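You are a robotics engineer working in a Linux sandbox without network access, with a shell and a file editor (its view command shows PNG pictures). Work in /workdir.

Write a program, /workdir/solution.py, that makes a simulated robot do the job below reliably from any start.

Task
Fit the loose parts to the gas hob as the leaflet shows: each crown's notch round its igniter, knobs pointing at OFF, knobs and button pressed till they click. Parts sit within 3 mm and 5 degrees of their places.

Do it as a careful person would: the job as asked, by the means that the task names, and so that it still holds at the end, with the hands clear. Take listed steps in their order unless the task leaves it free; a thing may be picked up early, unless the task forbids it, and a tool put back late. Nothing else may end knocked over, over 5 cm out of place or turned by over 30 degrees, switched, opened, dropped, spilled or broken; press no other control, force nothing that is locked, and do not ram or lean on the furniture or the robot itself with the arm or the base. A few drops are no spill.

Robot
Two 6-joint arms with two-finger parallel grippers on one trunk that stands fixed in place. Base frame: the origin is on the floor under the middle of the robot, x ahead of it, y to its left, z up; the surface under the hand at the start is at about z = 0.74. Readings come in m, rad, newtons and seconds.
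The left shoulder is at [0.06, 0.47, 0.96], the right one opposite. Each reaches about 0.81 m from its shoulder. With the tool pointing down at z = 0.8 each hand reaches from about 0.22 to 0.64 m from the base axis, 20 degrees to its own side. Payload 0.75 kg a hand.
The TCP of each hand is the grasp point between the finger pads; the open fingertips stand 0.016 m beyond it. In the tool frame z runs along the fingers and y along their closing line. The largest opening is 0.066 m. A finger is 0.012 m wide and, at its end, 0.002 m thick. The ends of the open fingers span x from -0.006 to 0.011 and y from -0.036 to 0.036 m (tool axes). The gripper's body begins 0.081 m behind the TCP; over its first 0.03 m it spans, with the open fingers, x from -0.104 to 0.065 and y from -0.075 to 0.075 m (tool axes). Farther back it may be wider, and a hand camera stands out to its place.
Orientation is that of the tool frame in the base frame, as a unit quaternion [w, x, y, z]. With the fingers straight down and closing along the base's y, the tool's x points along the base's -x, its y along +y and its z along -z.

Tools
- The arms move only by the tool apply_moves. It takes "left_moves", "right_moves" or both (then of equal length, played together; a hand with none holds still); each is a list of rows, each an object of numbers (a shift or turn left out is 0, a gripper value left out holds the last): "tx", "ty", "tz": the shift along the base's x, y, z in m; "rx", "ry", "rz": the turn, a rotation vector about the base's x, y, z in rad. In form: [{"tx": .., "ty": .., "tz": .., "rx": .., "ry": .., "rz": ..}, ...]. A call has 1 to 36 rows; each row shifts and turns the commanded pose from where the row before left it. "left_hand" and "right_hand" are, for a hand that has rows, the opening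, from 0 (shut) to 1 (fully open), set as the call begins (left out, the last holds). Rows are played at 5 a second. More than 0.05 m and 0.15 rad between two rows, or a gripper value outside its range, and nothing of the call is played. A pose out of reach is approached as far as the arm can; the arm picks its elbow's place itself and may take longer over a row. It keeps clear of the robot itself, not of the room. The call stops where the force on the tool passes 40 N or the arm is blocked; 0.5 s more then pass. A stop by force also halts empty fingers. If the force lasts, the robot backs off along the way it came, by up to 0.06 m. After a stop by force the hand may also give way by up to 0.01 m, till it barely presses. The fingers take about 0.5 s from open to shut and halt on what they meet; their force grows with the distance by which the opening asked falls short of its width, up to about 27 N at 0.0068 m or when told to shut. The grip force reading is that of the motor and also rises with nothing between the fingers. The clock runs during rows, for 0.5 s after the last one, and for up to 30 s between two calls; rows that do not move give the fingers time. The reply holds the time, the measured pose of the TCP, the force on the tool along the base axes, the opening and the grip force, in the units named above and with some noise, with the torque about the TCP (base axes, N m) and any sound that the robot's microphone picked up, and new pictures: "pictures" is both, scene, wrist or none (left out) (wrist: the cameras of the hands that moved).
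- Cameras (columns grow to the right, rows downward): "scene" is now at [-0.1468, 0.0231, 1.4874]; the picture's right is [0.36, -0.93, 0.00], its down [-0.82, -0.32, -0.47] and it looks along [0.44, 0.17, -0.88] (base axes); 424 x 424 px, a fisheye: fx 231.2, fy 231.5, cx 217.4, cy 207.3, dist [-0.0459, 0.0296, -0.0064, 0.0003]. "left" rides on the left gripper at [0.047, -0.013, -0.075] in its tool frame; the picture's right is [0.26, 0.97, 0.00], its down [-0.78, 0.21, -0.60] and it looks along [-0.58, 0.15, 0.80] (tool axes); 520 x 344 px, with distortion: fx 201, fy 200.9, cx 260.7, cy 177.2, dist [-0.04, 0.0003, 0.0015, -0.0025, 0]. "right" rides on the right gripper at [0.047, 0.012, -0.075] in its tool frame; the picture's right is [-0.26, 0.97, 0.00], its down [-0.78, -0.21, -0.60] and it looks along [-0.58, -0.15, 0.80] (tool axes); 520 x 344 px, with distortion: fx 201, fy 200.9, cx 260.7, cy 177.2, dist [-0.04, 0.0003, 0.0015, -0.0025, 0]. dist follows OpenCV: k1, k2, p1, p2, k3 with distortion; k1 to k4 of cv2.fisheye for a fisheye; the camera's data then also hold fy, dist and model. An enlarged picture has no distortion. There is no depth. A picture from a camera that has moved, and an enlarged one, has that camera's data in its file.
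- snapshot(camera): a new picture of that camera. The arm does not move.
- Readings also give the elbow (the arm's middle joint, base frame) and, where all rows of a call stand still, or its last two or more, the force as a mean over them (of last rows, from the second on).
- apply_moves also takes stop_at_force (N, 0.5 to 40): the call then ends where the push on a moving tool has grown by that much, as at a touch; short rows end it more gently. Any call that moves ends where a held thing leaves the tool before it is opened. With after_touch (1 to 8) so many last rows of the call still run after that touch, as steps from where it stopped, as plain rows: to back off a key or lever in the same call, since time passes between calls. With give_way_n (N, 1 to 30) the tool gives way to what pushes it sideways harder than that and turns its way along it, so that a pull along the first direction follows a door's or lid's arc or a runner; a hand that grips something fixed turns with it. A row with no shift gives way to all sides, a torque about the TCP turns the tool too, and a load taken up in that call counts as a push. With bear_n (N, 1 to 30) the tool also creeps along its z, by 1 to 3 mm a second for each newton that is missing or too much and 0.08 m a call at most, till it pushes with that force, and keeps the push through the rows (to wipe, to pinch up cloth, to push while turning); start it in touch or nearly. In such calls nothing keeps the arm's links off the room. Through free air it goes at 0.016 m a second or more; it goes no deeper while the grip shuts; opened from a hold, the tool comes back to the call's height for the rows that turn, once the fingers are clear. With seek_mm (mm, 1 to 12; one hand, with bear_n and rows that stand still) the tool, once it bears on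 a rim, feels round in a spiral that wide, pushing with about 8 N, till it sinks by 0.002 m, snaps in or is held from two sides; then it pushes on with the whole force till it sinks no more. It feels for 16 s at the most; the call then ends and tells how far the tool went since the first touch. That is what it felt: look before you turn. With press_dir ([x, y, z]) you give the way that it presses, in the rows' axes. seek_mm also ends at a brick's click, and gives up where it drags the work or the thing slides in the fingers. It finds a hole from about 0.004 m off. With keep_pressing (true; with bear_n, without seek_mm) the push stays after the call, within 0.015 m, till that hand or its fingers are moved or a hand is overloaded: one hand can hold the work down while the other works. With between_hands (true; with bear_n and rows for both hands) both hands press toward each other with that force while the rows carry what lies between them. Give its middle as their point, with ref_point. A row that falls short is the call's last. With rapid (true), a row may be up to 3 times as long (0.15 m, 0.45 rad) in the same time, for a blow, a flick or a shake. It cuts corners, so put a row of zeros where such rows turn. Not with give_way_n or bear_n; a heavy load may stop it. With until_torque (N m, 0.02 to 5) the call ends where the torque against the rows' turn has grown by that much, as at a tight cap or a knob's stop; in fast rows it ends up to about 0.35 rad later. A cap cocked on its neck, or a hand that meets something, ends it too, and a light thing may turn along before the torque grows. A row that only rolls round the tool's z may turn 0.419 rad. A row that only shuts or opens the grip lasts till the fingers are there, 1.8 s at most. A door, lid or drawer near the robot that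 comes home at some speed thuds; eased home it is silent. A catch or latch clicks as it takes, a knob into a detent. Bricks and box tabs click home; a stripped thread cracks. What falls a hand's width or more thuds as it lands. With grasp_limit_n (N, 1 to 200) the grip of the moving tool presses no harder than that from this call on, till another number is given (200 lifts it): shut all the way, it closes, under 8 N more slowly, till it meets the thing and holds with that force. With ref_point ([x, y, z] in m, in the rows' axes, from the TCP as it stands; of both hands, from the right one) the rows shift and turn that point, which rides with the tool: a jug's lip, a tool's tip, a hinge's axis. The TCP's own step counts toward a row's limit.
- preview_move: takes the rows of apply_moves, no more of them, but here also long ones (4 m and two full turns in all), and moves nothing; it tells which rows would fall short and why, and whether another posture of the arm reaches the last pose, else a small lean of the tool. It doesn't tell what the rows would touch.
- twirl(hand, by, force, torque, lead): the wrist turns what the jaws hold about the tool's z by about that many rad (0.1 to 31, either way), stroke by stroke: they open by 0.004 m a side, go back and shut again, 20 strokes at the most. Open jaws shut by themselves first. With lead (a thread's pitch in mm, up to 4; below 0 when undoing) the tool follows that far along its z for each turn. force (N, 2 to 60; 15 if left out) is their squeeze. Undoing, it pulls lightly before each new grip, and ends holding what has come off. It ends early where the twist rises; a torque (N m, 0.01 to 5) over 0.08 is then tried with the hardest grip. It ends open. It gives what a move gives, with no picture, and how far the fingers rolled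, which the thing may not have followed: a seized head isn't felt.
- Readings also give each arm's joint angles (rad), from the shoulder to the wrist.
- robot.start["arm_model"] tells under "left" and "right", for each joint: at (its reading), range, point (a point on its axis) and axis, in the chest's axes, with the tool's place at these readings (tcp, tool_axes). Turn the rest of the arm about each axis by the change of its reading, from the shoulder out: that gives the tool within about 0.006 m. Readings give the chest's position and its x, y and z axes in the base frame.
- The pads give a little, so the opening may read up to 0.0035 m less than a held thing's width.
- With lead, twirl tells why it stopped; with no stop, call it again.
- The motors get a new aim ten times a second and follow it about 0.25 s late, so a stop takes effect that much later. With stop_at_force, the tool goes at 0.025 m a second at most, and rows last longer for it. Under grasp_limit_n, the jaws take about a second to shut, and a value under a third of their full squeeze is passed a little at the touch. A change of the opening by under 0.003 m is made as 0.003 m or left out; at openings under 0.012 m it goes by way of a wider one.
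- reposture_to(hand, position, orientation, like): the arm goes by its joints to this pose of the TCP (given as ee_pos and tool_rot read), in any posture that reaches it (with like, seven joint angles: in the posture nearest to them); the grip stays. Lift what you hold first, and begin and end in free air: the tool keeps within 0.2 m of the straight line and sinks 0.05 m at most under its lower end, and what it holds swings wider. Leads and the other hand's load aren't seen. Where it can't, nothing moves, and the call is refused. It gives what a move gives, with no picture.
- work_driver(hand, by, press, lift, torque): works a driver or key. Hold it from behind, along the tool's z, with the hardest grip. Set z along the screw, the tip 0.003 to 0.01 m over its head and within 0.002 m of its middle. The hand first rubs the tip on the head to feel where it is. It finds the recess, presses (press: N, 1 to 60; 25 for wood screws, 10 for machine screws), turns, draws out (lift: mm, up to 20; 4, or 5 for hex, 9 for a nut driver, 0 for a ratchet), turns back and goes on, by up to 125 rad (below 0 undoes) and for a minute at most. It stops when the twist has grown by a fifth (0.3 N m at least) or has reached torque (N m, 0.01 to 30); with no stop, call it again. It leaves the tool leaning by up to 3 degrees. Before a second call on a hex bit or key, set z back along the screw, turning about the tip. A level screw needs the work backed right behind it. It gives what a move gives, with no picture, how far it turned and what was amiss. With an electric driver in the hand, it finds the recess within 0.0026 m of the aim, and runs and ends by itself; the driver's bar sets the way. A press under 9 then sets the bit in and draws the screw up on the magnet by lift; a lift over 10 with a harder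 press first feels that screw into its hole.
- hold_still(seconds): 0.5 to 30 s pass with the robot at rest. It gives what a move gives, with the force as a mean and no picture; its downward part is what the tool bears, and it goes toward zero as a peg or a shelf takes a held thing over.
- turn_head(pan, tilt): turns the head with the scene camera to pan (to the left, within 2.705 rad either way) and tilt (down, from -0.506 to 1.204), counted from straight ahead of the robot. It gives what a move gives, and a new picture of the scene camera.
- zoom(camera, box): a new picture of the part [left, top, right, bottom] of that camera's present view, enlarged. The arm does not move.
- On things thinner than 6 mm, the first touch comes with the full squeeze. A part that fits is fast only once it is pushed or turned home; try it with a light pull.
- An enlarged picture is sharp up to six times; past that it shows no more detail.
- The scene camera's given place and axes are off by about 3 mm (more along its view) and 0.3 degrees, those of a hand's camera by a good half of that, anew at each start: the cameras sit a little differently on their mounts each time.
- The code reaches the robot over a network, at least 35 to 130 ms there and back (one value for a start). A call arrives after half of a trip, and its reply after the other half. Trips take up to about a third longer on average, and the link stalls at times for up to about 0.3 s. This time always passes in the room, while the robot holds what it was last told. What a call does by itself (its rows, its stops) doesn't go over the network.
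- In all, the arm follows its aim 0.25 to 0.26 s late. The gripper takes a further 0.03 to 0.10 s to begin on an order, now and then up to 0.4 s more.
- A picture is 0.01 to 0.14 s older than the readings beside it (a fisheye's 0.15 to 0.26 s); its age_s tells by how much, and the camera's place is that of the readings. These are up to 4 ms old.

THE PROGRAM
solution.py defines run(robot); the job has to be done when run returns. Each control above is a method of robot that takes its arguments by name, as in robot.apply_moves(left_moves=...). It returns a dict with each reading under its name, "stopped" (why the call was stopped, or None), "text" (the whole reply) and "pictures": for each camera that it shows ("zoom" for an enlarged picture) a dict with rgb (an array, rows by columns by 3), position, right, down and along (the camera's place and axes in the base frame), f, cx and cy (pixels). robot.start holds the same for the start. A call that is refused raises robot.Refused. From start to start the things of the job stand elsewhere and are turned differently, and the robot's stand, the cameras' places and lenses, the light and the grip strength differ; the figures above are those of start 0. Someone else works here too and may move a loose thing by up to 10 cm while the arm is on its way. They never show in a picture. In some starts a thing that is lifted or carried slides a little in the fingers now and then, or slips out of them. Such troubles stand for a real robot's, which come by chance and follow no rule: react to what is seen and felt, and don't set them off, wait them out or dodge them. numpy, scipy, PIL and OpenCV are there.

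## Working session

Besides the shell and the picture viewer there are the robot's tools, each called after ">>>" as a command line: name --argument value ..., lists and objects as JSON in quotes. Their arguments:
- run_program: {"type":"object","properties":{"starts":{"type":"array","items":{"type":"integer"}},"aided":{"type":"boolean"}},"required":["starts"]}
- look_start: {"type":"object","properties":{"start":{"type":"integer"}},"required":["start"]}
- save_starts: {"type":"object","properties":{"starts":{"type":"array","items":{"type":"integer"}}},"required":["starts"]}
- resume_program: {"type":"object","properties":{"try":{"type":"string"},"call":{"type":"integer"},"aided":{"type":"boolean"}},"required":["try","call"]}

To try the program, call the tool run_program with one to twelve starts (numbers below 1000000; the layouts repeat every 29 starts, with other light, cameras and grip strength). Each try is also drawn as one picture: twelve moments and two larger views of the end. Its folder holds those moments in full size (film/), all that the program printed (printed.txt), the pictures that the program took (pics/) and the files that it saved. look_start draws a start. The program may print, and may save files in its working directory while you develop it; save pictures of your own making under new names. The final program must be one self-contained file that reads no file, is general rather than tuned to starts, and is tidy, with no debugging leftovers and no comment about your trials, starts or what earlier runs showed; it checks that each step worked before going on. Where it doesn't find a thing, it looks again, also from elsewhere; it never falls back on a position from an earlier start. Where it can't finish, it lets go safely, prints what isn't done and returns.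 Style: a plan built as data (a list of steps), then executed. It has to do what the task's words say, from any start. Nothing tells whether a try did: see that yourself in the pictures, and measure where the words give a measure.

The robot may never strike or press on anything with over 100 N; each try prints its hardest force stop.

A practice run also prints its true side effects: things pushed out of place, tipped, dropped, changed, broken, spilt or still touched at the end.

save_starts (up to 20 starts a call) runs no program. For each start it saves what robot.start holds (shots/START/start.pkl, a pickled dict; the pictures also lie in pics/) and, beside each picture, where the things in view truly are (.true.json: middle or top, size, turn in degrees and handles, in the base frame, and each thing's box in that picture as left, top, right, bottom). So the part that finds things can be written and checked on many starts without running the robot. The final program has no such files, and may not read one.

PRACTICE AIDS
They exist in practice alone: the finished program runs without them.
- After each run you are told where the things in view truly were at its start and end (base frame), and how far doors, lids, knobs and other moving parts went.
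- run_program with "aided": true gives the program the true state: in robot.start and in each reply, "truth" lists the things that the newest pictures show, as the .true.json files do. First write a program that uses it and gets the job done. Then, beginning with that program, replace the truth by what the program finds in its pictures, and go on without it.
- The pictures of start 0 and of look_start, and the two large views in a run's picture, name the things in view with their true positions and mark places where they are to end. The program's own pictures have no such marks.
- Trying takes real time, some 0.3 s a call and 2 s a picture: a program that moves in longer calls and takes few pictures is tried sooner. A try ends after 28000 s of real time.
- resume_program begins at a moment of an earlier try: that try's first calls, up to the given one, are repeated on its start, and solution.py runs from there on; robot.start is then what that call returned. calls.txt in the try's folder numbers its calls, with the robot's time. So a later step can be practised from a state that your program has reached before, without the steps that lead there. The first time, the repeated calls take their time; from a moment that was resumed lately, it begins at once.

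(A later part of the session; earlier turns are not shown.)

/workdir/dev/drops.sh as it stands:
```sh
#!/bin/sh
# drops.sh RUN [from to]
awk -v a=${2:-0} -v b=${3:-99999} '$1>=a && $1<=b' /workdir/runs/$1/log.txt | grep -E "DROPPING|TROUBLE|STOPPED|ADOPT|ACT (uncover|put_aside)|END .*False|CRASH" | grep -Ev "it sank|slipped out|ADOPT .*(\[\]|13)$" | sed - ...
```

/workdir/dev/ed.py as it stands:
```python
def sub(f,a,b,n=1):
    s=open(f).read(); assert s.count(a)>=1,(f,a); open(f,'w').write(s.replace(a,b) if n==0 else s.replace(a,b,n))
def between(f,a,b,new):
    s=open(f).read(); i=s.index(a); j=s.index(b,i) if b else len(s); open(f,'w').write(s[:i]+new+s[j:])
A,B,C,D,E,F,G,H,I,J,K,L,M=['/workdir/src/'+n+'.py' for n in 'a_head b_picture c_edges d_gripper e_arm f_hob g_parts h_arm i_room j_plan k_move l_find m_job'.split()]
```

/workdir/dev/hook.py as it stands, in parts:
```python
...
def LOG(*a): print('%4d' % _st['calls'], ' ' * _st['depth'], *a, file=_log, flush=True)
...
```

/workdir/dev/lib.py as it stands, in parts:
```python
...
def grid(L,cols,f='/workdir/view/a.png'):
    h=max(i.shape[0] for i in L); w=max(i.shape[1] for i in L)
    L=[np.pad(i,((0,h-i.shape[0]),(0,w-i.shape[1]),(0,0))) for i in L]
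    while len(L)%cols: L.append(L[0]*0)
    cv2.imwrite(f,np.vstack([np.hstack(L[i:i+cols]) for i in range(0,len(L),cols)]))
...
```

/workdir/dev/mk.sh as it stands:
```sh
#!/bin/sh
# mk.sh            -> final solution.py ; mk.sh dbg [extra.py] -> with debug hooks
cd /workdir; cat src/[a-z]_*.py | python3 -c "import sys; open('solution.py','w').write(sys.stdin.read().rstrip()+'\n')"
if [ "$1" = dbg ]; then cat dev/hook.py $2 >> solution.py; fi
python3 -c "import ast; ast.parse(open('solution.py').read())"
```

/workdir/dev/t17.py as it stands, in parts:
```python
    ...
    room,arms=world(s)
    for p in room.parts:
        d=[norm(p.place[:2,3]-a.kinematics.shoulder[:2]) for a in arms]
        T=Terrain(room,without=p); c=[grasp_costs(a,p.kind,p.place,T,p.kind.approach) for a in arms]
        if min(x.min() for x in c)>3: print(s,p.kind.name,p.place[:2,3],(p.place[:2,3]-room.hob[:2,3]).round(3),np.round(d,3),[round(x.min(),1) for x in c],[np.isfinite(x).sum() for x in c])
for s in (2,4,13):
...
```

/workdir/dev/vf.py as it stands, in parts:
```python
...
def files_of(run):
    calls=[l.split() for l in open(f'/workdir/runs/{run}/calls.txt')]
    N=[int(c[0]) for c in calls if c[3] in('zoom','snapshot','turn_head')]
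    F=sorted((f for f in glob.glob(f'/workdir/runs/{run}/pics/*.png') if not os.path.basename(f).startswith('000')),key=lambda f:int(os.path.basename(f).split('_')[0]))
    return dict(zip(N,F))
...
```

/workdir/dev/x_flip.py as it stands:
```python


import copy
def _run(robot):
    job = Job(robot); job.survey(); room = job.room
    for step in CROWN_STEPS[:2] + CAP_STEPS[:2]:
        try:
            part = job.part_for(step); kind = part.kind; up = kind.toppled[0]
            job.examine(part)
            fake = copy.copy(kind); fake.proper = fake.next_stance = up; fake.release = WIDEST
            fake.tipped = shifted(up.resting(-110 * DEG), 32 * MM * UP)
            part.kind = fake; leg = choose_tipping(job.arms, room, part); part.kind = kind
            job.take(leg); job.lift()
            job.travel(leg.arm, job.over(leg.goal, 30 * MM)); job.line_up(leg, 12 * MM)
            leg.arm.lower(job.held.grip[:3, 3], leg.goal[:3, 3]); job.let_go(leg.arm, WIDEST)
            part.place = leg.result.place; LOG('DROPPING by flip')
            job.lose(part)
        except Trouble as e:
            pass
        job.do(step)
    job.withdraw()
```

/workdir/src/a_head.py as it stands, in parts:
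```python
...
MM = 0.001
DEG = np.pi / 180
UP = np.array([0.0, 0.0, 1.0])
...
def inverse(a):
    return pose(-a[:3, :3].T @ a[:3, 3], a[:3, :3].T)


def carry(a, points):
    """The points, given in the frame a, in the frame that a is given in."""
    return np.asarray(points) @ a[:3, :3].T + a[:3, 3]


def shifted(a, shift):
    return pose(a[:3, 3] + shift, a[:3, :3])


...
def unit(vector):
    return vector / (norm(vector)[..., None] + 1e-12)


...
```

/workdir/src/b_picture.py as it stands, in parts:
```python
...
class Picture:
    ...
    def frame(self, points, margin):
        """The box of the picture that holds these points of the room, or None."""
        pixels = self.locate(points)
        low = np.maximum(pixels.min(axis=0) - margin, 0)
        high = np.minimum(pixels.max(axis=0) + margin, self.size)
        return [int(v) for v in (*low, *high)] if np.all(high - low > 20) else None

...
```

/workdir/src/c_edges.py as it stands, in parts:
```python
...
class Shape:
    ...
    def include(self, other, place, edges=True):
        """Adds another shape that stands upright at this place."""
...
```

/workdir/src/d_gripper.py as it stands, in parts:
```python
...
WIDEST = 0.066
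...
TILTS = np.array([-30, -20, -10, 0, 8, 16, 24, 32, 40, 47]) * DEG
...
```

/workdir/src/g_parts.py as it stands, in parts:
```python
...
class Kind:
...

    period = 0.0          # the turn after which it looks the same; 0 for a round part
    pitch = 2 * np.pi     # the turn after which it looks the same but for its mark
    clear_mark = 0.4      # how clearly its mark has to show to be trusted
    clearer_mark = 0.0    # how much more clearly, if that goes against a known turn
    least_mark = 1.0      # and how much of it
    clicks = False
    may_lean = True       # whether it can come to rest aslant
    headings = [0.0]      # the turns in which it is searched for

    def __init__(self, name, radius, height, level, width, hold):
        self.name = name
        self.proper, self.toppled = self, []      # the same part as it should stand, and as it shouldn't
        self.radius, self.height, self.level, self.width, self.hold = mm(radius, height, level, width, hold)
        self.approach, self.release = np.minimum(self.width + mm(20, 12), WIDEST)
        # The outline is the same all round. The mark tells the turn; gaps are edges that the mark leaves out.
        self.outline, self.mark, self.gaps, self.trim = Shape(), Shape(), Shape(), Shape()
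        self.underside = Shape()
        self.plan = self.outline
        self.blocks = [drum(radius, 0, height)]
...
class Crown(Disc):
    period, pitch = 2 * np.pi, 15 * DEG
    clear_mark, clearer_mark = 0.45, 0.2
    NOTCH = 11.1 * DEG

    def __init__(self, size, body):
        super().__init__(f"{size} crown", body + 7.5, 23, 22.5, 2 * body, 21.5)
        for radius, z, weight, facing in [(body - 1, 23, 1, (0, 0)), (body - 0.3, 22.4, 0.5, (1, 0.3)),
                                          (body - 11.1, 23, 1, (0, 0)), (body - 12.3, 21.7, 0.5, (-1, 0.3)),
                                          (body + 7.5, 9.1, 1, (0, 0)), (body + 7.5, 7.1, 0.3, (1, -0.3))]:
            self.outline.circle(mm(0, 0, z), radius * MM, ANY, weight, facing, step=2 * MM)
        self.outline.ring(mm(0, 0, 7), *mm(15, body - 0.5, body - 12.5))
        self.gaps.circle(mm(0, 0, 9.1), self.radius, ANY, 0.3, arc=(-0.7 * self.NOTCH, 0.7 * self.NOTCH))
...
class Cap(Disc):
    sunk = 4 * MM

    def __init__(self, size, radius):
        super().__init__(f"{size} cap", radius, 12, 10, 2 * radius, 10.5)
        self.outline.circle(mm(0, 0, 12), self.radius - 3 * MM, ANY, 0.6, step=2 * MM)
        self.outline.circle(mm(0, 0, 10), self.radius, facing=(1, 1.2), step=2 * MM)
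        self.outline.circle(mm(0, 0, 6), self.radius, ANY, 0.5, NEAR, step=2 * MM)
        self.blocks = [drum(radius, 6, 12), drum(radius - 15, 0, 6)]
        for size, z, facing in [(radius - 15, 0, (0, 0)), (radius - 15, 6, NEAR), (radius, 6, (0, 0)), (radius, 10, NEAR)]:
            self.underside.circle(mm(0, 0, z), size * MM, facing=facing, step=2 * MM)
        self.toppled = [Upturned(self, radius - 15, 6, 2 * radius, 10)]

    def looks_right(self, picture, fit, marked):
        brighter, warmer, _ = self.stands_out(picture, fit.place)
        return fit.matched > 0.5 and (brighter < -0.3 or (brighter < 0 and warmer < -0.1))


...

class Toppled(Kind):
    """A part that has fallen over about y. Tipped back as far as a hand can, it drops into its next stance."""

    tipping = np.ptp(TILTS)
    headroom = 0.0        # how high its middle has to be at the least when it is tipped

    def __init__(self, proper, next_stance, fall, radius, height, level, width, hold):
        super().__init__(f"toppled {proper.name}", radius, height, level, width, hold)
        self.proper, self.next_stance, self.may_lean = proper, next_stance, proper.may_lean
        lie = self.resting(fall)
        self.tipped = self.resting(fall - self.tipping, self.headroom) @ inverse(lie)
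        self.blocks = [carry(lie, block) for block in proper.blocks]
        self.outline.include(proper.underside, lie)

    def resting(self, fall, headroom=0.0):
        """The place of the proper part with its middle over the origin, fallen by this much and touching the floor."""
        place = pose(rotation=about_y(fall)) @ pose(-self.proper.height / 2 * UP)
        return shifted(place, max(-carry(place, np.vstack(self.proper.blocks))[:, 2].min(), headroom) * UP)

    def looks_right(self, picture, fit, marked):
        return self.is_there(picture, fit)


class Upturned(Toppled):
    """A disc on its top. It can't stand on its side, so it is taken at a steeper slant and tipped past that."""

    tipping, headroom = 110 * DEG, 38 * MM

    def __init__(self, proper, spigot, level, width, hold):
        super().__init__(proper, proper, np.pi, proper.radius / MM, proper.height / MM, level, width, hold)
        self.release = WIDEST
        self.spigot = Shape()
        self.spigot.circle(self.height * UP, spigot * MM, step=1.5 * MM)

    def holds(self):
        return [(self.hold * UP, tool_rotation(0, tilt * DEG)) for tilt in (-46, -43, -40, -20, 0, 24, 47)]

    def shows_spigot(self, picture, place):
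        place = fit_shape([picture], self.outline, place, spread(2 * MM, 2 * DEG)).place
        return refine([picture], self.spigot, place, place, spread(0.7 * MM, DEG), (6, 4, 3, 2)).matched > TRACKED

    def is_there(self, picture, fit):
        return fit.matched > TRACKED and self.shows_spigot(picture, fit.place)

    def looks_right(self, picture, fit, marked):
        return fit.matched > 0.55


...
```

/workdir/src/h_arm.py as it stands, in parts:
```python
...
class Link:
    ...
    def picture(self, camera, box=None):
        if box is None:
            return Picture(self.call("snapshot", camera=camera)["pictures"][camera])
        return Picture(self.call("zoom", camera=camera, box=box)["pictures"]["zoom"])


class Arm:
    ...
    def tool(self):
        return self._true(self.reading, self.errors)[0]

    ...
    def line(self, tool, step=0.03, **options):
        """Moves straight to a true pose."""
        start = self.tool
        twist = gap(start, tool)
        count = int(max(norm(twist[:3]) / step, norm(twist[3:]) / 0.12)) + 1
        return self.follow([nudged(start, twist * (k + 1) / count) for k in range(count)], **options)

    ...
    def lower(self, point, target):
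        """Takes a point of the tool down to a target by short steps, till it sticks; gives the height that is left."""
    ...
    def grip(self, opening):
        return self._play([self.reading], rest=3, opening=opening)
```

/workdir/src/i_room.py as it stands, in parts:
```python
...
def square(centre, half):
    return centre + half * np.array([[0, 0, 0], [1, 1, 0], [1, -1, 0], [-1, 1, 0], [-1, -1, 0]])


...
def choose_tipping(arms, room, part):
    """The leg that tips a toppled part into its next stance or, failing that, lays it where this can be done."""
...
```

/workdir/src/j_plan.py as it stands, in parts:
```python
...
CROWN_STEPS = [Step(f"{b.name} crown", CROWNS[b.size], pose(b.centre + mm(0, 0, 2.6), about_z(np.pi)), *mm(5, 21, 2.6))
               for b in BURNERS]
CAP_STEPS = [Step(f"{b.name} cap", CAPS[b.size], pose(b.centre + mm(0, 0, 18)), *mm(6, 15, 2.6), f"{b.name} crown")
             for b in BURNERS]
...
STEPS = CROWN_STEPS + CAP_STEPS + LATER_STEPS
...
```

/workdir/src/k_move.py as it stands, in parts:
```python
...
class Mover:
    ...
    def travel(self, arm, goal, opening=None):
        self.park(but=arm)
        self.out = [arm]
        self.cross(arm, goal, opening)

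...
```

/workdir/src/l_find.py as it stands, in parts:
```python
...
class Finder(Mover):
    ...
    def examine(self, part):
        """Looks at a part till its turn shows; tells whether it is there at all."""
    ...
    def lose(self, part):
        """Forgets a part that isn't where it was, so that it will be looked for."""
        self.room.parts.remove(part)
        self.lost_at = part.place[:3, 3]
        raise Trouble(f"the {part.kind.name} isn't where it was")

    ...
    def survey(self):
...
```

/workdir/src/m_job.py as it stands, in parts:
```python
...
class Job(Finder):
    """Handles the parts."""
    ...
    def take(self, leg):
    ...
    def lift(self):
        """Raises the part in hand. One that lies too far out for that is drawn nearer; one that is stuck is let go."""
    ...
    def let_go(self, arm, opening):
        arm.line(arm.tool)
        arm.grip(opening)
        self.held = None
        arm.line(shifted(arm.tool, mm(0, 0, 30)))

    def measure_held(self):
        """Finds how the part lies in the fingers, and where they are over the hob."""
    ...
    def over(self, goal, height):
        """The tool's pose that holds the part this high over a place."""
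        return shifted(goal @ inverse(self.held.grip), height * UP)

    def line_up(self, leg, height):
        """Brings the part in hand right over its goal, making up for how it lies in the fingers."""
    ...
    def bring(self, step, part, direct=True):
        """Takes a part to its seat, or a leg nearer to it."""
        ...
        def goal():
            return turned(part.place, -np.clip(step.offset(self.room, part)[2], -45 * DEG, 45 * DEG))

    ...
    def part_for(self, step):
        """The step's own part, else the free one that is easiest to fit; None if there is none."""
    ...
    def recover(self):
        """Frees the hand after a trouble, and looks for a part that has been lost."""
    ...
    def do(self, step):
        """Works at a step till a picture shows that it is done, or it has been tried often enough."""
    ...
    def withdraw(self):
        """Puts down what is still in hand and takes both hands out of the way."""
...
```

```bash
cd /workdir; cat > dev/x_flip2.py <<'EOF'


import copy
def _flip_over(job, part):
    room = job.room; kind = part.kind; up = kind.toppled[0]
    job.examine(part)
    fake = copy.copy(kind); fake.proper = fake.next_stance = up; fake.release = WIDEST
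    fake.tipped = shifted(up.resting(-110 * DEG), 32 * MM * UP)
    part.kind = fake; leg = choose_tipping(job.arms, room, part); part.kind = kind
    job.take(leg); job.lift()
    job.travel(leg.arm, job.over(leg.goal, 30 * MM)); job.line_up(leg, 12 * MM)
    leg.arm.lower(job.held.grip[:3, 3], leg.goal[:3, 3]); job.let_go(leg.arm, WIDEST)
    part.place = leg.result.place; LOG('DROPPING by flip')
    job.lose(part)
def _shot(job, arm, point):
    job.link.picture('scene', job.head.frame(square(point, 0.05), 4)); job.link.picture(arm.name); LOG('SHOT')
def _run(robot):
    job = Job(robot); job.survey(); room = job.room; step = CROWN_STEPS[1]
    for variant in VARIANTS:
        for _ in range(4):
          try:
            job.recover()
            part = job.part_for(step); part.step = None
            if part.kind is step.kind: _flip_over(job, part)
            up = part.kind; tipping, headroom, back = variant
            up.tipped = up.resting(np.pi - tipping * DEG, headroom * MM) @ inverse(up.resting(np.pi))
            leg = choose_tipping(job.arms, room, part); arm = leg.arm
            if leg.result.kind is up: job.bring(step, part); continue
            job.take(leg); job.lift(); job.travel(arm, job.over(leg.goal, 37 * MM)); job.line_up(leg, 12 * MM)
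            arm.lower(job.held.grip[:3, 3], leg.goal[:3, 3]); job.measure_held()
            p = leg.result.place[:3, 3]
            _shot(job, arm, p); arm.line(arm.tool); arm.grip(WIDEST); job.held = None; _shot(job, arm, p)
            way = -unit(arm.tool[:3, 2] * [1, 1, 0]) * back[0] + back[1] * UP
            arm.line(shifted(arm.tool, way * MM)); _shot(job, arm, p); arm.line(shifted(arm.tool, 30 * MM * UP))
            part.kind, part.place = leg.result.kind, leg.result.place
            try: job.lose(part)
            except Trouble: job.recover()
            LOG('RESULT', variant, [p.kind.name for p in room.parts if p.kind.proper is step.kind])
            break
          except Trouble: pass
    job.withdraw()
VARIANTS = [(110, 38, (0, 30)), (110, 38, (40, 0)), (110, 32, (40, 0)), (120, 34, (40, 0))]
EOF
sh dev/mk.sh dbg dev/x_flip2.py
```

```text
(no output)
```

>>> run_program --starts '[2]' --aided true

```text
start 2: the program ran to its end; ended at 441 s after 269 calls; force stops 0; side effects: none; picture: runs/027_start2/film.png
truly, at the start (base frame, m): medium burner crown middle [0.517, 0.073, 0.751], turned 71.0 degrees; medium burner cap middle [0.682, -0.108, 0.746], turned -143.0 degrees; pan support middle [0.345, 0.773, 0.763], turned -96.0 degrees; medium burner crown middle [0.31, 0.054, 0.751], turned -150.0 degrees; medium burner cap middle [0.541, -0.077, 0.746], turned -131.0 degrees; pan support middle [0.582, 0.757, 0.763], turned -71.0 degrees; small burner crown middle [0.408, 0.032, 0.751], turned -92.0 degrees; small burner cap middle [0.422, -0.164, 0.746], turned 1.0 degrees; pan support middle [0.423, 0.948, 0.763], turned 179.0 degrees; hob knob middle [0.278, -0.118, 0.752], turned 172.0 degrees; hob knob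 middle [0.423, -0.231, 0.752], turned -169.0 degrees; hob knob middle [0.386, -0.071, 0.752], turned -7.0 degrees; spark button cap middle [0.29, -0.211, 0.748], turned -165.0 degrees; gas hob middle [0.44, 0.4, 0.773], turned -90.0 degrees
truly, at the end (base frame, m): medium burner crown middle [0.517, 0.073, 0.751], turned 71.0 degrees; medium burner cap middle [0.682, -0.108, 0.746], turned -143.0 degrees; pan support middle [0.345, 0.773, 0.763], turned -96.0 degrees; medium burner crown middle [0.31, 0.054, 0.751], turned -150.0 degrees; medium burner cap middle [0.541, -0.077, 0.746], turned -131.0 degrees; pan support middle [0.582, 0.757, 0.763], turned -71.0 degrees; small burner crown middle [0.425, 0.224, 0.797], turned -8.0 degrees; small burner cap middle [0.422, -0.164, 0.746], turned 1.0 degrees; pan support middle [0.423, 0.948, 0.763], turned 179.0 degrees; hob knob middle [0.278, -0.118, 0.752], turned 172.0 degrees; hob knob middle [0.423, -0.231, 0.752], turned -169.0 degrees; hob knob middle [0.386, -0.071, 0.752], turned -7.0 degrees; spark button cap middle [0.29, -0.211, 0.748], turned -165.0 degrees; gas hob middle [0.44, 0.4, 0.773], turned -90.0 degrees
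```

```bash
cd /workdir; grep -E "RESULT|SHOT|HELD" runs/027_start2/log.txt | cut -c1-190; N=$(grep SHOT runs/027_start2/log.txt | awk '{printf "%d ", $1-1}'); echo $N; cat > /tmp/q.py <<EOF
__name__='x'
exec(open('/workdir/dev/vf.py').read())
F=files_of('027_start2'); N=[int(a) for a in "$N".split()]
L=[]
for k in range(0,len(N),3):
    for d in (0,1):
        for n in N[k:k+3]:
            im=cv2.imread(F[n+d]); im=im[40:260,150:370] if d else im
            L.append(cv2.resize(im,(260,260)))
grid(L,6)
EOF
python3 /tmp/q.py
```

```text
  55  HELD small crown slid [-2.3 0.2 0.1 -0.4 -0.8 0.0] at [-9.4 -182.0 881.6] yaw 60.4 tilt 110.5 TRUE [-8.0 -182.0 884.0] yaw 62 tilt 110 ERR [-1.4 -0.0 -2.4] -1.6
  85  HELD toppled small crown slid [-2.0 0.0 -0.3 0.0 -0.9 0.0] Upturned at [-88.8 -158.2 866.7] yaw -165.1 tilt 111.4 TRUE [-88.0 -158.0 868.0] yaw -123 tilt 70 ERR [-0.8 -0.2 -1.3] 0.0
  94  HELD toppled small crown slid [-0.0 -0.0 0.0 0.1 0.1 0.1] Upturned at [-89.1 -159.2 822.3] yaw -164.5 tilt 109.3 TRUE [-89.0 -159.0 824.0] yaw -124 tilt 72 ERR [-0.1 -0.2 -1.7] 0.0
  96  SHOT
 100  SHOT
 103  SHOT
 108  RESULT (110, 38, (0, 30)) ['toppled small crown']
 122  HELD toppled small crown slid [-1.9 0.2 -0.9 -0.1 -0.9 -0.3] Upturned at [-85.9 -159.3 868.1] yaw 150.9 tilt 113.0 TRUE [-85.0 -159.0 870.0] yaw 74 tilt 68 ERR [-0.9 -0.3 -1.9] 0.0
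 134  HELD toppled small crown slid [0.0 0.0 -0.0 0.0 -0.0 0.1] Upturned at [-88.8 -160.8 822.8] yaw 147.6 tilt 112.0 TRUE [-88.0 -160.0 824.0] yaw 72 tilt 69 ERR [-0.8 -0.8 -1.2] 0.0
 136  SHOT
 140  SHOT
 143  SHOT
 148  RESULT (110, 38, (40, 0)) ['toppled small crown']
 162  HELD toppled small crown slid [-1.3 0.2 -0.5 -0.1 -1.1 -0.1] Upturned at [10.6 -179.5 857.0] yaw 149.4 tilt 112.5 TRUE [11.0 -178.0 859.0] yaw -58 tilt 69 ERR [-0.4 -1.5 -2.0] 0.0
 169  HELD toppled small crown slid [-0.0 0.0 0.1 0.0 0.1 0.0] Upturned at [10.1 -178.7 816.9] yaw 150.2 tilt 109.7 TRUE [11.0 -178.0 818.0] yaw -66 tilt 71 ERR [-0.9 -0.7 -1.1] 0.0
 171  SHOT
 175  SHOT
 178  SHOT
 187  RESULT (110, 32, (40, 0)) ['small crown']
 210  HELD small crown slid [-1.9 -0.1 -0.4 0.3 -0.8 0.5] at [-86.8 -159.7 882.7] yaw -165.1 tilt 111.6 TRUE [-86.0 -160.0 885.0] yaw -3 tilt 111 ERR [-0.8 0.3 -2.3] -162.1
 248  HELD toppled small crown slid [-1.9 0.4 -0.3 -0.1 -0.8 -0.3] Upturned at [-9.0 -178.1 862.7] yaw -164.0 tilt 121.2 TRUE [-8.0 -177.0 865.0] yaw -85 tilt 60 ERR [-1.0 -1.1 -2.3] 0.0
 253  HELD toppled small crown slid [-0.0 -0.0 0.0 0.1 -0.1 0.2] Upturned at [-8.9 -178.2 816.1] yaw -161.3 tilt 121.2 TRUE [-8.0 -178.0 818.0] yaw -88 tilt 60 ERR [-0.9 -0.2 -1.9] 0.0
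 255  SHOT
 259  SHOT
 262  SHOT
 267  RESULT (120, 34, (40, 0)) ['small crown']
95 99 102 135 139 142 170 174 177 254 258 261
```

View /workdir/view/a.png

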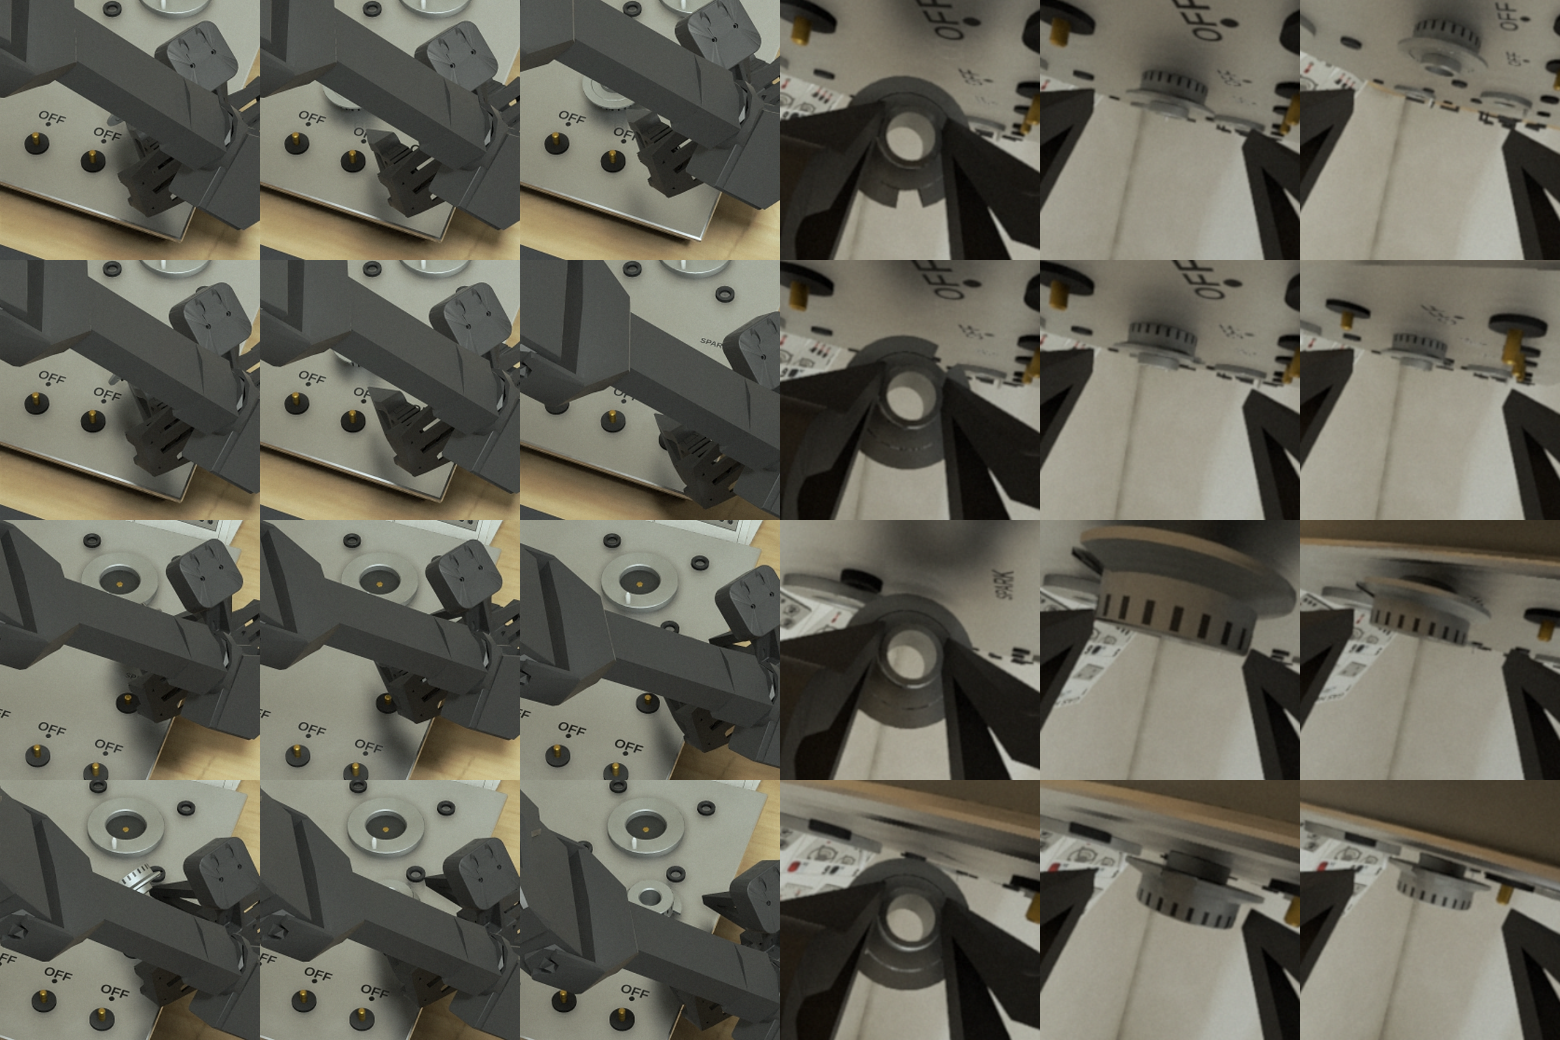

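```bash
cd /workdir; grep -E "LEG" runs/027_start2/log.txt | cut -c1-220; cat > /tmp/e6.py <<'EOF'
exec(open('/workdir/dev/ed.py').read())
between(G, "class Toppled(Kind):", "    def resting(", '''class Toppled(Kind):
    """A part that has fallen over about y. Tipped back as far as a hand can, it drops into its next stance."""

    def __init__(self, proper, next_stance, fall, radius, height, level, width, hold):
        super().__init__(f"toppled {proper.name}", radius, height, level, width, hold)
        self.proper, self.next_stance, self.may_lean = proper, next_stance, proper.may_lean
        lie = self.resting(fall)
        self.tipped = self.resting(fall - proper.tipping, proper.headroom) @ inverse(lie)
        self.blocks = [carry(lie, block) for block in proper.blocks]
        self.outline.include(proper.underside, lie)

''')
sub(G, "    tipping, headroom = 110 * DEG, 38 * MM\n\n", "")
sub(G, "    headings = [0.0]      # the turns in which it is searched for\n", """    headings = [0.0]      # the turns in which it is searched for
    tipping = np.ptp(TILTS)   # how far it is tipped back when it has fallen over
    headroom = 0.0        # and how high its middle has to be for that at the least
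""")
sub(G, "    clear_mark, clearer_mark = 0.45, 0.2\n", "    clear_mark, clearer_mark = 0.45, 0.2\n    tipping = 117 * DEG\n")
sub(G, "    sunk = 4 * MM\n", "    sunk = 4 * MM\n    tipping, headroom = 110 * DEG, 38 * MM\n")
EOF
python3 /tmp/e6.py; python3 - <<'EOF'
s=open('/workdir/dev/x_flip.py').read()
s=s.replace("for step in CROWN_STEPS[:2] + CAP_STEPS[:2]:","for step in CROWN_STEPS + CAP_STEPS[1:]:\n        if step.after and step.after not in [d.name for d in job.done]: continue")
s=s.replace("part = job.part_for(step); kind","part = min([p for p in room.parts if p.kind is step.kind and not p.step], key=lambda p: p.place[0, 3] - p.place[1, 3]); kind")
s=s.replace("            job.lose(part)\n","            for p in room.parts:\n                if p.kind is kind and not p.step and p is not part: p.step = STEPS[-1]\n            job.lose(part)\n")
s=s.replace("        job.do(step)\n","        job.do(step)\n        for p in room.parts:\n            if p.step is STEPS[-1]: p.step = None\n")
open('/workdir/dev/x_flip.py','w').write(s)
EOF
sh dev/mk.sh dbg dev/x_flip.py
```

```text
  34  LEG left small crown from [-34.1 -367.8 -45.5 0.0 0.0 177.5] to [-5.1 -170.6 62.8 56.8 -98.4 39.8] relay cost 3.2 tilt 30 q [ 1.05  0.81  1.41 -0.67  0.76 -1.65]
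  66  LEG left toppled small crown from [-31.2 -208.4 0.0 0.0 0.0 0.0] to [-85.1 -150.6 41.9 85.7 111.7 -97.8] relay cost 3.1 tilt 46 q [ 1.    0.68  1.62 -0.84  1.23 -0.87]
 108  LEG left toppled small crown from [-65.7 -111.1 0.0 0.0 0.0 -0.0] to [-85.1 -150.6 41.9 -34.9 -130.4 91.3] relay cost 3.1 tilt 46 q [ 0.8   0.68  1.61 -0.52  1.51 -0.53]
 148  LEG left toppled small crown from [-59.1 -115.8 0.0 0.0 0.0 -0.0] to [14.9 -170.6 35.9 -34.9 -130.4 91.3] relay cost 3.1 tilt 46 q [ 0.8   0.7   1.57 -0.52  1.53 -0.55]
 193  LEG left small crown from [-3.9 -211.4 0.0 0.0 0.0 0.0] to [-85.1 -150.6 62.8 85.7 111.7 -97.8] relay cost 3.3 tilt 30 q [ 0.86  0.64  1.57 -0.6   1.08 -1.15]
 227  LEG left small crown from [9.5 -180.0 0.0 -0.0 -0.0 -165.6] to [-5.1 -170.6 62.8 78.4 -78.4 20.1] relay cost 3.1 tilt 30 q [ 0.79  0.6   1.64 -0.63  1.01 -1.18]
 233  LEG left toppled small crown from [1.7 -207.8 0.0 0.0 0.0 -0.0] to [-5.5 -171.4 39.7 91.2 118.8 -85.7] relay cost 3.7 tilt 46 q [ 0.94  0.72  1.54 -0.85  1.22 -0.94]
```

>>> run_program --starts '[1,3,4,5]' --aided true

```text
start 1: the program ran to its end; ended at 1068 s after 647 calls; force stops 0; side effects: none; picture: runs/028_start1/film.png
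truly, at the start (base frame, m): medium burner crown middle [0.521, -0.085, 0.751], turned -103.0 degrees; medium burner cap middle [0.446, -0.358, 0.746], turned -8.0 degrees; pan support middle [0.33, 0.611, 0.763], turned -71.0 degrees; medium burner crown middle [0.303, -0.095, 0.751], turned -159.0 degrees; medium burner cap middle [0.57, -0.255, 0.746], turned -98.0 degrees; pan support middle [0.603, 0.611, 0.763], turned -128.0 degrees; small burner crown middle [0.41, -0.093, 0.751], turned -89.0 degrees; small burner cap middle [0.661, -0.302, 0.746], turned 70.0 degrees; pan support middle [0.423, 0.816, 0.763], turned 93.0 degrees; hob knob middle [0.293, -0.192, 0.752], turned -31.0 degrees; hob knob middle [0.404, -0.175, 0.752], turned 64.0 degrees; hob knob middle [0.485, -0.17, 0.752], turned 91.0 degrees; spark button cap middle [0.363, -0.227, 0.748], turned 14.0 degrees; gas hob middle [0.44, 0.25, 0.773], turned -90.0 degrees
truly, at the end (base frame, m): medium burner crown middle [0.529, 0.114, 0.798], turned -90.0 degrees; medium burner cap middle [0.529, 0.114, 0.81], turned -157.0 degrees; pan support middle [0.33, 0.611, 0.763], turned -71.0 degrees; medium burner crown middle [0.528, 0.395, 0.798], turned -91.0 degrees; medium burner cap middle [0.57, -0.255, 0.746], turned -98.0 degrees; pan support middle [0.603, 0.611, 0.763], turned -128.0 degrees; small burner crown middle [0.352, 0.31, 0.798], turned -90.0 degrees; small burner cap middle [0.352, 0.31, 0.81], turned -92.0 degrees; pan support middle [0.423, 0.816, 0.763], turned 93.0 degrees; hob knob middle [0.293, -0.192, 0.752], turned -31.0 degrees; hob knob middle [0.404, -0.175, 0.752], turned 64.0 degrees; hob knob middle [0.485, -0.17, 0.752], turned 91.0 degrees; spark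 button cap middle [0.363, -0.227, 0.748], turned 14.0 degrees; gas hob middle [0.44, 0.25, 0.773], turned -90.0 degrees

start 3: the program ran to its end; ended at 879 s after 553 calls; force stops 0; side effects: none; picture: runs/028_start3/film.png
truly, at the start (base frame, m): medium burner crown middle [0.592, 0.098, 0.751], turned 164.0 degrees; medium burner cap middle [0.404, -0.025, 0.746], turned -2.0 degrees; pan support middle [0.341, 0.758, 0.763], turned -91.0 degrees; medium burner crown middle [0.287, 0.088, 0.751], turned -146.0 degrees; medium burner cap middle [0.573, -0.08, 0.746], turned -176.0 degrees; pan support middle [0.627, 0.753, 0.763], turned -113.0 degrees; small burner crown middle [0.489, 0.066, 0.751], turned -95.0 degrees; small burner cap middle [0.324, -0.022, 0.746], turned -75.0 degrees; pan support middle [0.45, 0.979, 0.763], turned -172.0 degrees; hob knob middle [0.296, -0.131, 0.752], turned 44.0 degrees; hob knob middle [0.402, -0.131, 0.752], turned -125.0 degrees; hob knob middle [0.487, -0.017, 0.752], turned -145.0 degrees; spark button cap middle [0.52, -0.183, 0.748], turned 50.0 degrees; gas hob middle [0.44, 0.4, 0.773], turned -90.0 degrees; gas hob leaflet middle [0.765, 0.283, 0.873], turned -89.0 degrees
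truly, at the end (base frame, m): medium burner crown middle [0.527, 0.264, 0.798], turned -90.0 degrees; medium burner cap middle [0.527, 0.265, 0.81], turned -161.0 degrees; pan support middle [0.341, 0.758, 0.763], turned -91.0 degrees; medium burner crown middle [0.528, 0.546, 0.798], turned -90.0 degrees; medium burner cap middle [0.573, -0.08, 0.746], turned -176.0 degrees; pan support middle [0.627, 0.753, 0.763], turned -113.0 degrees; small burner crown middle [0.351, 0.459, 0.798], turned -90.0 degrees; small burner cap middle [0.351, 0.459, 0.81], turned -39.0 degrees; pan support middle [0.45, 0.979, 0.763], turned -172.0 degrees; hob knob middle [0.296, -0.131, 0.752], turned 44.0 degrees; hob knob middle [0.402, -0.131, 0.752], turned -125.0 degrees; hob knob middle [0.487, -0.017, 0.752], turned -145.0 degrees; gas hob middle [0.44, 0.4, 0.773], turned -90.0 degrees

start 4: the program ran to its end; ended at 1021 s after 530 calls; force stops 0; side effects: none; picture: runs/028_start4/film.png
truly, at the start (base frame, m): medium burner crown middle [0.697, -0.176, 0.751], turned 15.0 degrees; medium burner cap middle [0.559, -0.311, 0.746], turned -43.0 degrees; pan support middle [0.387, 0.503, 0.763], turned -93.0 degrees; medium burner crown middle [0.456, -0.187, 0.751], turned -168.0 degrees; medium burner cap middle [0.701, -0.3, 0.746], turned -12.0 degrees; pan support middle [0.608, 0.503, 0.763], turned -113.0 degrees; small burner crown middle [0.556, -0.161, 0.751], turned -169.0 degrees; small burner cap middle [0.39, -0.455, 0.746], turned -4.0 degrees; pan support middle [0.57, 0.712, 0.763], turned -91.0 degrees; hob knob middle [0.358, -0.327, 0.752], turned -172.0 degrees; hob knob middle [0.367, -0.192, 0.752], turned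 -126.0 degrees; hob knob middle [0.468, -0.295, 0.752], turned -138.0 degrees; spark button cap middle [0.632, -0.403, 0.748], turned -131.0 degrees; gas hob middle [0.49, 0.15, 0.773], turned -90.0 degrees
truly, at the end (base frame, m):

start 5: the program ran to its end; ended at 898 s after 586 calls; force stops 0; side effects: none; picture: runs/028_start5/film.png
truly, at the start (base frame, m): medium burner crown middle [0.592, 0.087, 0.751], turned -56.0 degrees; medium burner cap middle [0.419, -0.02, 0.746], turned -178.0 degrees; pan support middle [0.348, 0.756, 0.763], turned -88.0 degrees; medium burner crown middle [0.312, 0.091, 0.751], turned 48.0 degrees; medium burner cap middle [0.569, -0.124, 0.746], turned 92.0 degrees; pan support middle [0.542, 0.785, 0.763], turned -126.0 degrees; small burner crown middle [0.446, 0.065, 0.751], turned -74.0 degrees; small burner cap middle [0.479, -0.238, 0.746], turned 145.0 degrees; pan support middle [0.421, 1.001, 0.763], turned 119.0 degrees; hob knob middle [0.283, -0.131, 0.752], turned -130.0 degrees; hob knob middle [0.313, -0.201, 0.752], turned 104.0 degrees; hob knob middle [0.444, -0.16, 0.752], turned -81.0 degrees; spark button cap middle [0.313, -0.015, 0.748], turned 180.0 degrees; gas hob middle [0.44, 0.4, 0.773], turned -90.0 degrees
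truly, at the end (base frame, m): medium burner crown middle [0.527, 0.266, 0.798], turned -91.0 degrees; medium burner cap middle [0.527, 0.266, 0.81], turned -165.0 degrees; pan support middle [0.348, 0.756, 0.763], turned -88.0 degrees; medium burner crown middle [0.527, 0.545, 0.798], turned -90.0 degrees; medium burner cap middle [0.569, -0.124, 0.746], turned 92.0 degrees; pan support middle [0.542, 0.785, 0.763], turned -126.0 degrees; small burner crown middle [0.351, 0.46, 0.798], turned -89.0 degrees; small burner cap middle [0.351, 0.46, 0.81], turned -117.0 degrees; pan support middle [0.421, 1.001, 0.763], turned 119.0 degrees; hob knob middle [0.283, -0.131, 0.752], turned -130.0 degrees; hob knob middle [0.313, -0.201, 0.752], turned 104.0 degrees; hob knob middle [0.444, -0.16, 0.752], turned -81.0 degrees; spark button cap middle [0.313, -0.015, 0.748], turned 180.0 degrees; gas hob middle [0.44, 0.4, 0.773], turned -90.0 degrees
```

```bash
cd /workdir; for r in 028_start1 028_start3 028_start4 028_start5; do echo == $r; sh dev/drops.sh $r | cut -c1-700; grep -E "END|FINISHED" runs/$r/log.txt | awk '{printf "%s ", $0}' | sed -E 's/ +/ /g'; echo; done; grep -h "LEG.*toppled" runs/028*/log.txt | sed -E 's/\.[0-9]+//g; s/ +/ /g' | cut -c1-130
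```

```text
== 028_start1

 70 DROPPING by flip | 70 T medium crown lost | 75 ADOPT 2 [toppled medium crown, [-48 -135 0 0 0 -0]] | 111 T medium crown otherwise
 181 DROPPING by flip | 181 T small crown lost | 186 ADOPT 1 [toppled small crown, [-86 -196 0 0 0 -0]] | 227 T small crown otherwise
 288 DROPPING by flip | 288 T medium crown lost | 292 ADOPT 2 [toppled medium crown, [-145 -549 -45 0 0 0]] | 306 T fingers missed the toppled medium crown | 337 T medium crown otherwise
 423 DROPPING by flip | 423 T small cap lost | 427 ADOPT 2 [toppled small cap, [-122 -537 -45 0 0 -0]] | 454 T small cap lost | 464 ADOPT 2 [small cap, [63 -588 -48 -1 -0 -0]]
 553 DROPPING by flip | 553 T medium cap lost | 557 ADOPT 1 [toppled medium cap, [-26 -620 -49 -0 3 -0]] | 578 T medium cap lost | 582 ADOPT 2 [medium cap, [-53 -619 -45 0 0 0]]
 151 END rear left crown True 250s 264 END front crown True 422s 397 END rear right crown True 597s 529 END front cap True 755s 645 END rear right cap True 899s 646 FINISHED 901s clock 1067.8 
== 028_start3
 | 19 ADOPT 40 12 | 68 ADOPT 1 [pan support, [186 355 -45 0 0 22]]
 92 DROPPING by flip | 92 T medium crown lost | 96 ADOPT 3 [toppled medium crown, [-59 -102 0 0 0 -0]] | 110 T toppled medium crown has slid too far in the fingers | 111 ACT put_aside | 125 T toppled medium crown lost | 129 ADOPT 1 [medium crown, [-89 162 0 0 0 30]] | 180 STOPPED  row 7 left hand: the held thing left the tool | 181 T small crown lost | 185 ADOPT 2 [small crown, [-47 -279 -45 -0 -0 -177]] | 202 STOPPED  row 15 left hand: the held thing left the tool | 203 T small crown lost | 211 ADOPT 1 [small crown, [-76 -37 0 0 0 0]] | 221 T small crown otherwise
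 291 DROPPING by flip | 291 T medium crown lost | 295 ADOPT 3 [toppled medium crown, [-2 21 0 0 0 -0]]
 384 DROPPING by flip | 384 T small cap lost | 388 ADOPT 2 [toppled small cap, [-108 -211 0 0 0 0]] | 415 T small cap lost | 419 ADOPT 2 [small cap, [-0 -66 0 0 0 0]]
 484 DROPPING by flip | 484 T medium cap lost | 488 ADOPT 2 [toppled medium cap, [-35 -116 0 0 0 -0]] | 511 T medium cap lost | 515 ADOPT 3 [medium cap, [1 -52 0 0 0 -0]]
 163 END rear left crown True 283s 259 END front crown True 406s 358 END rear right crown True 557s 452 END front cap True 669s 551 END rear right cap True 784s 552 FINISHED 786s clock 879.0 
== 028_start4

 59 DROPPING by flip | 59 T medium crown lost | 64 ADOPT 1 [toppled medium crown, [0 -175 0 0 0 0]]
 151 DROPPING by flip | 151 T small crown lost | 155 ADOPT 1 [toppled small crown, [-141 -635 -45 0 0 -0]] | 155 T no hand can get at the toppled small crown | 279 END front crown False 621s
 310 DROPPING by flip | 310 T medium crown lost | 314 ADOPT 1 [medium crown, [-22 -560 -45 0 0 -14]]
 411 DROPPING by flip | 411 T medium cap lost | 415 ADOPT 2 [toppled medium cap, [-68 -458 -45 0 0 0]] | 440 T medium cap lost | 456 ADOPT 3 [medium cap, [-25 -603 -47 12 21 -59]] | 458 T medium cap otherwise
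 125 END rear left crown True 227s 279 END front crown False 621s 384 END rear right crown True 733s 528 END rear right cap True 924s 529 FINISHED 927s clock 1021.3 
== 028_start5

 62 DROPPING by flip | 62 T medium crown lost | 66 ADOPT 2 [toppled medium crown, [-4 -132 0 0 0 0]] | 172 T small crown lost | 181 ADOPT 2 [small crown, [59 -294 -45 -0 -0 -163]]
 297 DROPPING by flip | 297 T medium crown lost | 301 ADOPT 3 [toppled medium crown, [-28 -79 0 0 0 0]]
 387 DROPPING by flip | 387 T small cap lost | 391 ADOPT 2 [toppled small cap, [-42 -605 -45 0 0 0]] | 421 T small cap lost | 425 ADOPT 2 [small cap, [-53 -610 -45 0 0 0]]
 521 DROPPING by flip | 521 T medium cap lost | 525 ADOPT 2 [toppled medium cap, [-34 -55 0 0 0 -0]] | 550 T medium cap lost | 554 ADOPT 3 [medium cap, [-24 -206 0 0 0 -0]]
 167 END rear left crown True 260s 265 END front crown True 440s 360 END rear right crown True 578s 489 END front cap True 718s 584 END rear right cap True 830s 585 FINISHED 832s clock 897.8 
 75 LEG left toppled medium crown from [-48 -135 0 0 0 -0] to [-43 149 39 -36 -136 -83] relay cost 3 tilt 43 q [0 0 1 0 1 1]
 186 LEG right toppled small crown from [-86 -196 0 0 0 -0] to [9 -169 33 19 -145 89] relay cost 3 tilt 46 q [0 0 1 1 0 1]
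 292 LEG right toppled medium crown from [-145 -549 -45 0 0 0] to [-172 -514 -5 135 -17 77] relay cost 26 tilt 46 q [0 0 1 0 1 0]
 306 LEG right toppled medium crown from [-145 -549 -45 0 0 0] to [-172 -514 -5 135 -17 77] relay cost 26 tilt 46 q [0 0 1 0 1 0]
 427 LEG right toppled small cap from [-122 -537 -45 0 0 -0] to [64 -554 -5 34 -130 91] relay cost 19 tilt 43 q [0 0 2 0 1 0 ]
 557 LEG right toppled medium cap from [-26 -620 -49 -0 3 -0] to [-51 -575 -5 78 78 -20] relay cost 17 tilt 41 q [ 0 0 2 -1 0 -0]
 96 LEG left toppled medium crown from [-59 -102 0 0 0 -0] to [-28 -68 39 -100 -100 -83] relay cost 24 tilt 46 q [0 0 1 0 1 0]
 122 LEG left toppled medium crown from [-83 160 0 -0 -0 -149] to [-3 149 39 -104 60 37] relay cost 3 tilt 46 q [-0 0 1 0 1 0]
 295 LEG left toppled medium crown from [-2 21 0 0 0 -0] to [-3 169 39 -117 0 -0] relay cost 3 tilt 43 q [ 0 0 1 -0 1 -0]
 388 LEG left toppled small cap from [-108 -211 0 0 0 0] to [-18 -104 40 -107 28 -20] relay cost 9 tilt 46 q [ 1 0 1 -0 1 -0]
 488 LEG left toppled medium cap from [-35 -116 0 0 0 -0] to [-11 -84 40 -107 28 -20] relay cost 9 tilt 46 q [ 0 0 1 -0 1 -0]
 64 LEG left toppled medium crown from [0 -175 0 0 0 0] to [-68 171 39 17 135 77] relay cost 3 tilt 43 q [0 0 1 0 0 1]
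 415 LEG right toppled medium cap from [-68 -458 -45 0 0 0] to [-29 -574 -5 91 -70 49] relay cost 19 tilt 43 q [0 1 1 0 1 0 ]
 66 LEG left toppled medium crown from [-4 -132 0 0 0 0] to [1 -151 39 -56 -136 89] relay cost 23 tilt 46 q [ 0 0 1 -0 1 -0 ]
 301 LEG left toppled medium crown from [-28 -79 0 0 0 0] to [-23 129 39 -52 -126 -77] relay cost 23 tilt 46 q [0 0 1 0 1 0]
 391 LEG right toppled small cap from [-42 -605 -45 0 0 0] to [-78 -575 -5 -53 130 -97] relay cost 19 tilt 43 q [0 0 1 1 0 0]
 525 LEG left toppled medium cap from [-34 -55 0 0 0 -0] to [-6 -175 40 -16 -128 84] relay cost 9 tilt 40 q [ 0 0 1 -0 1 -0]
```

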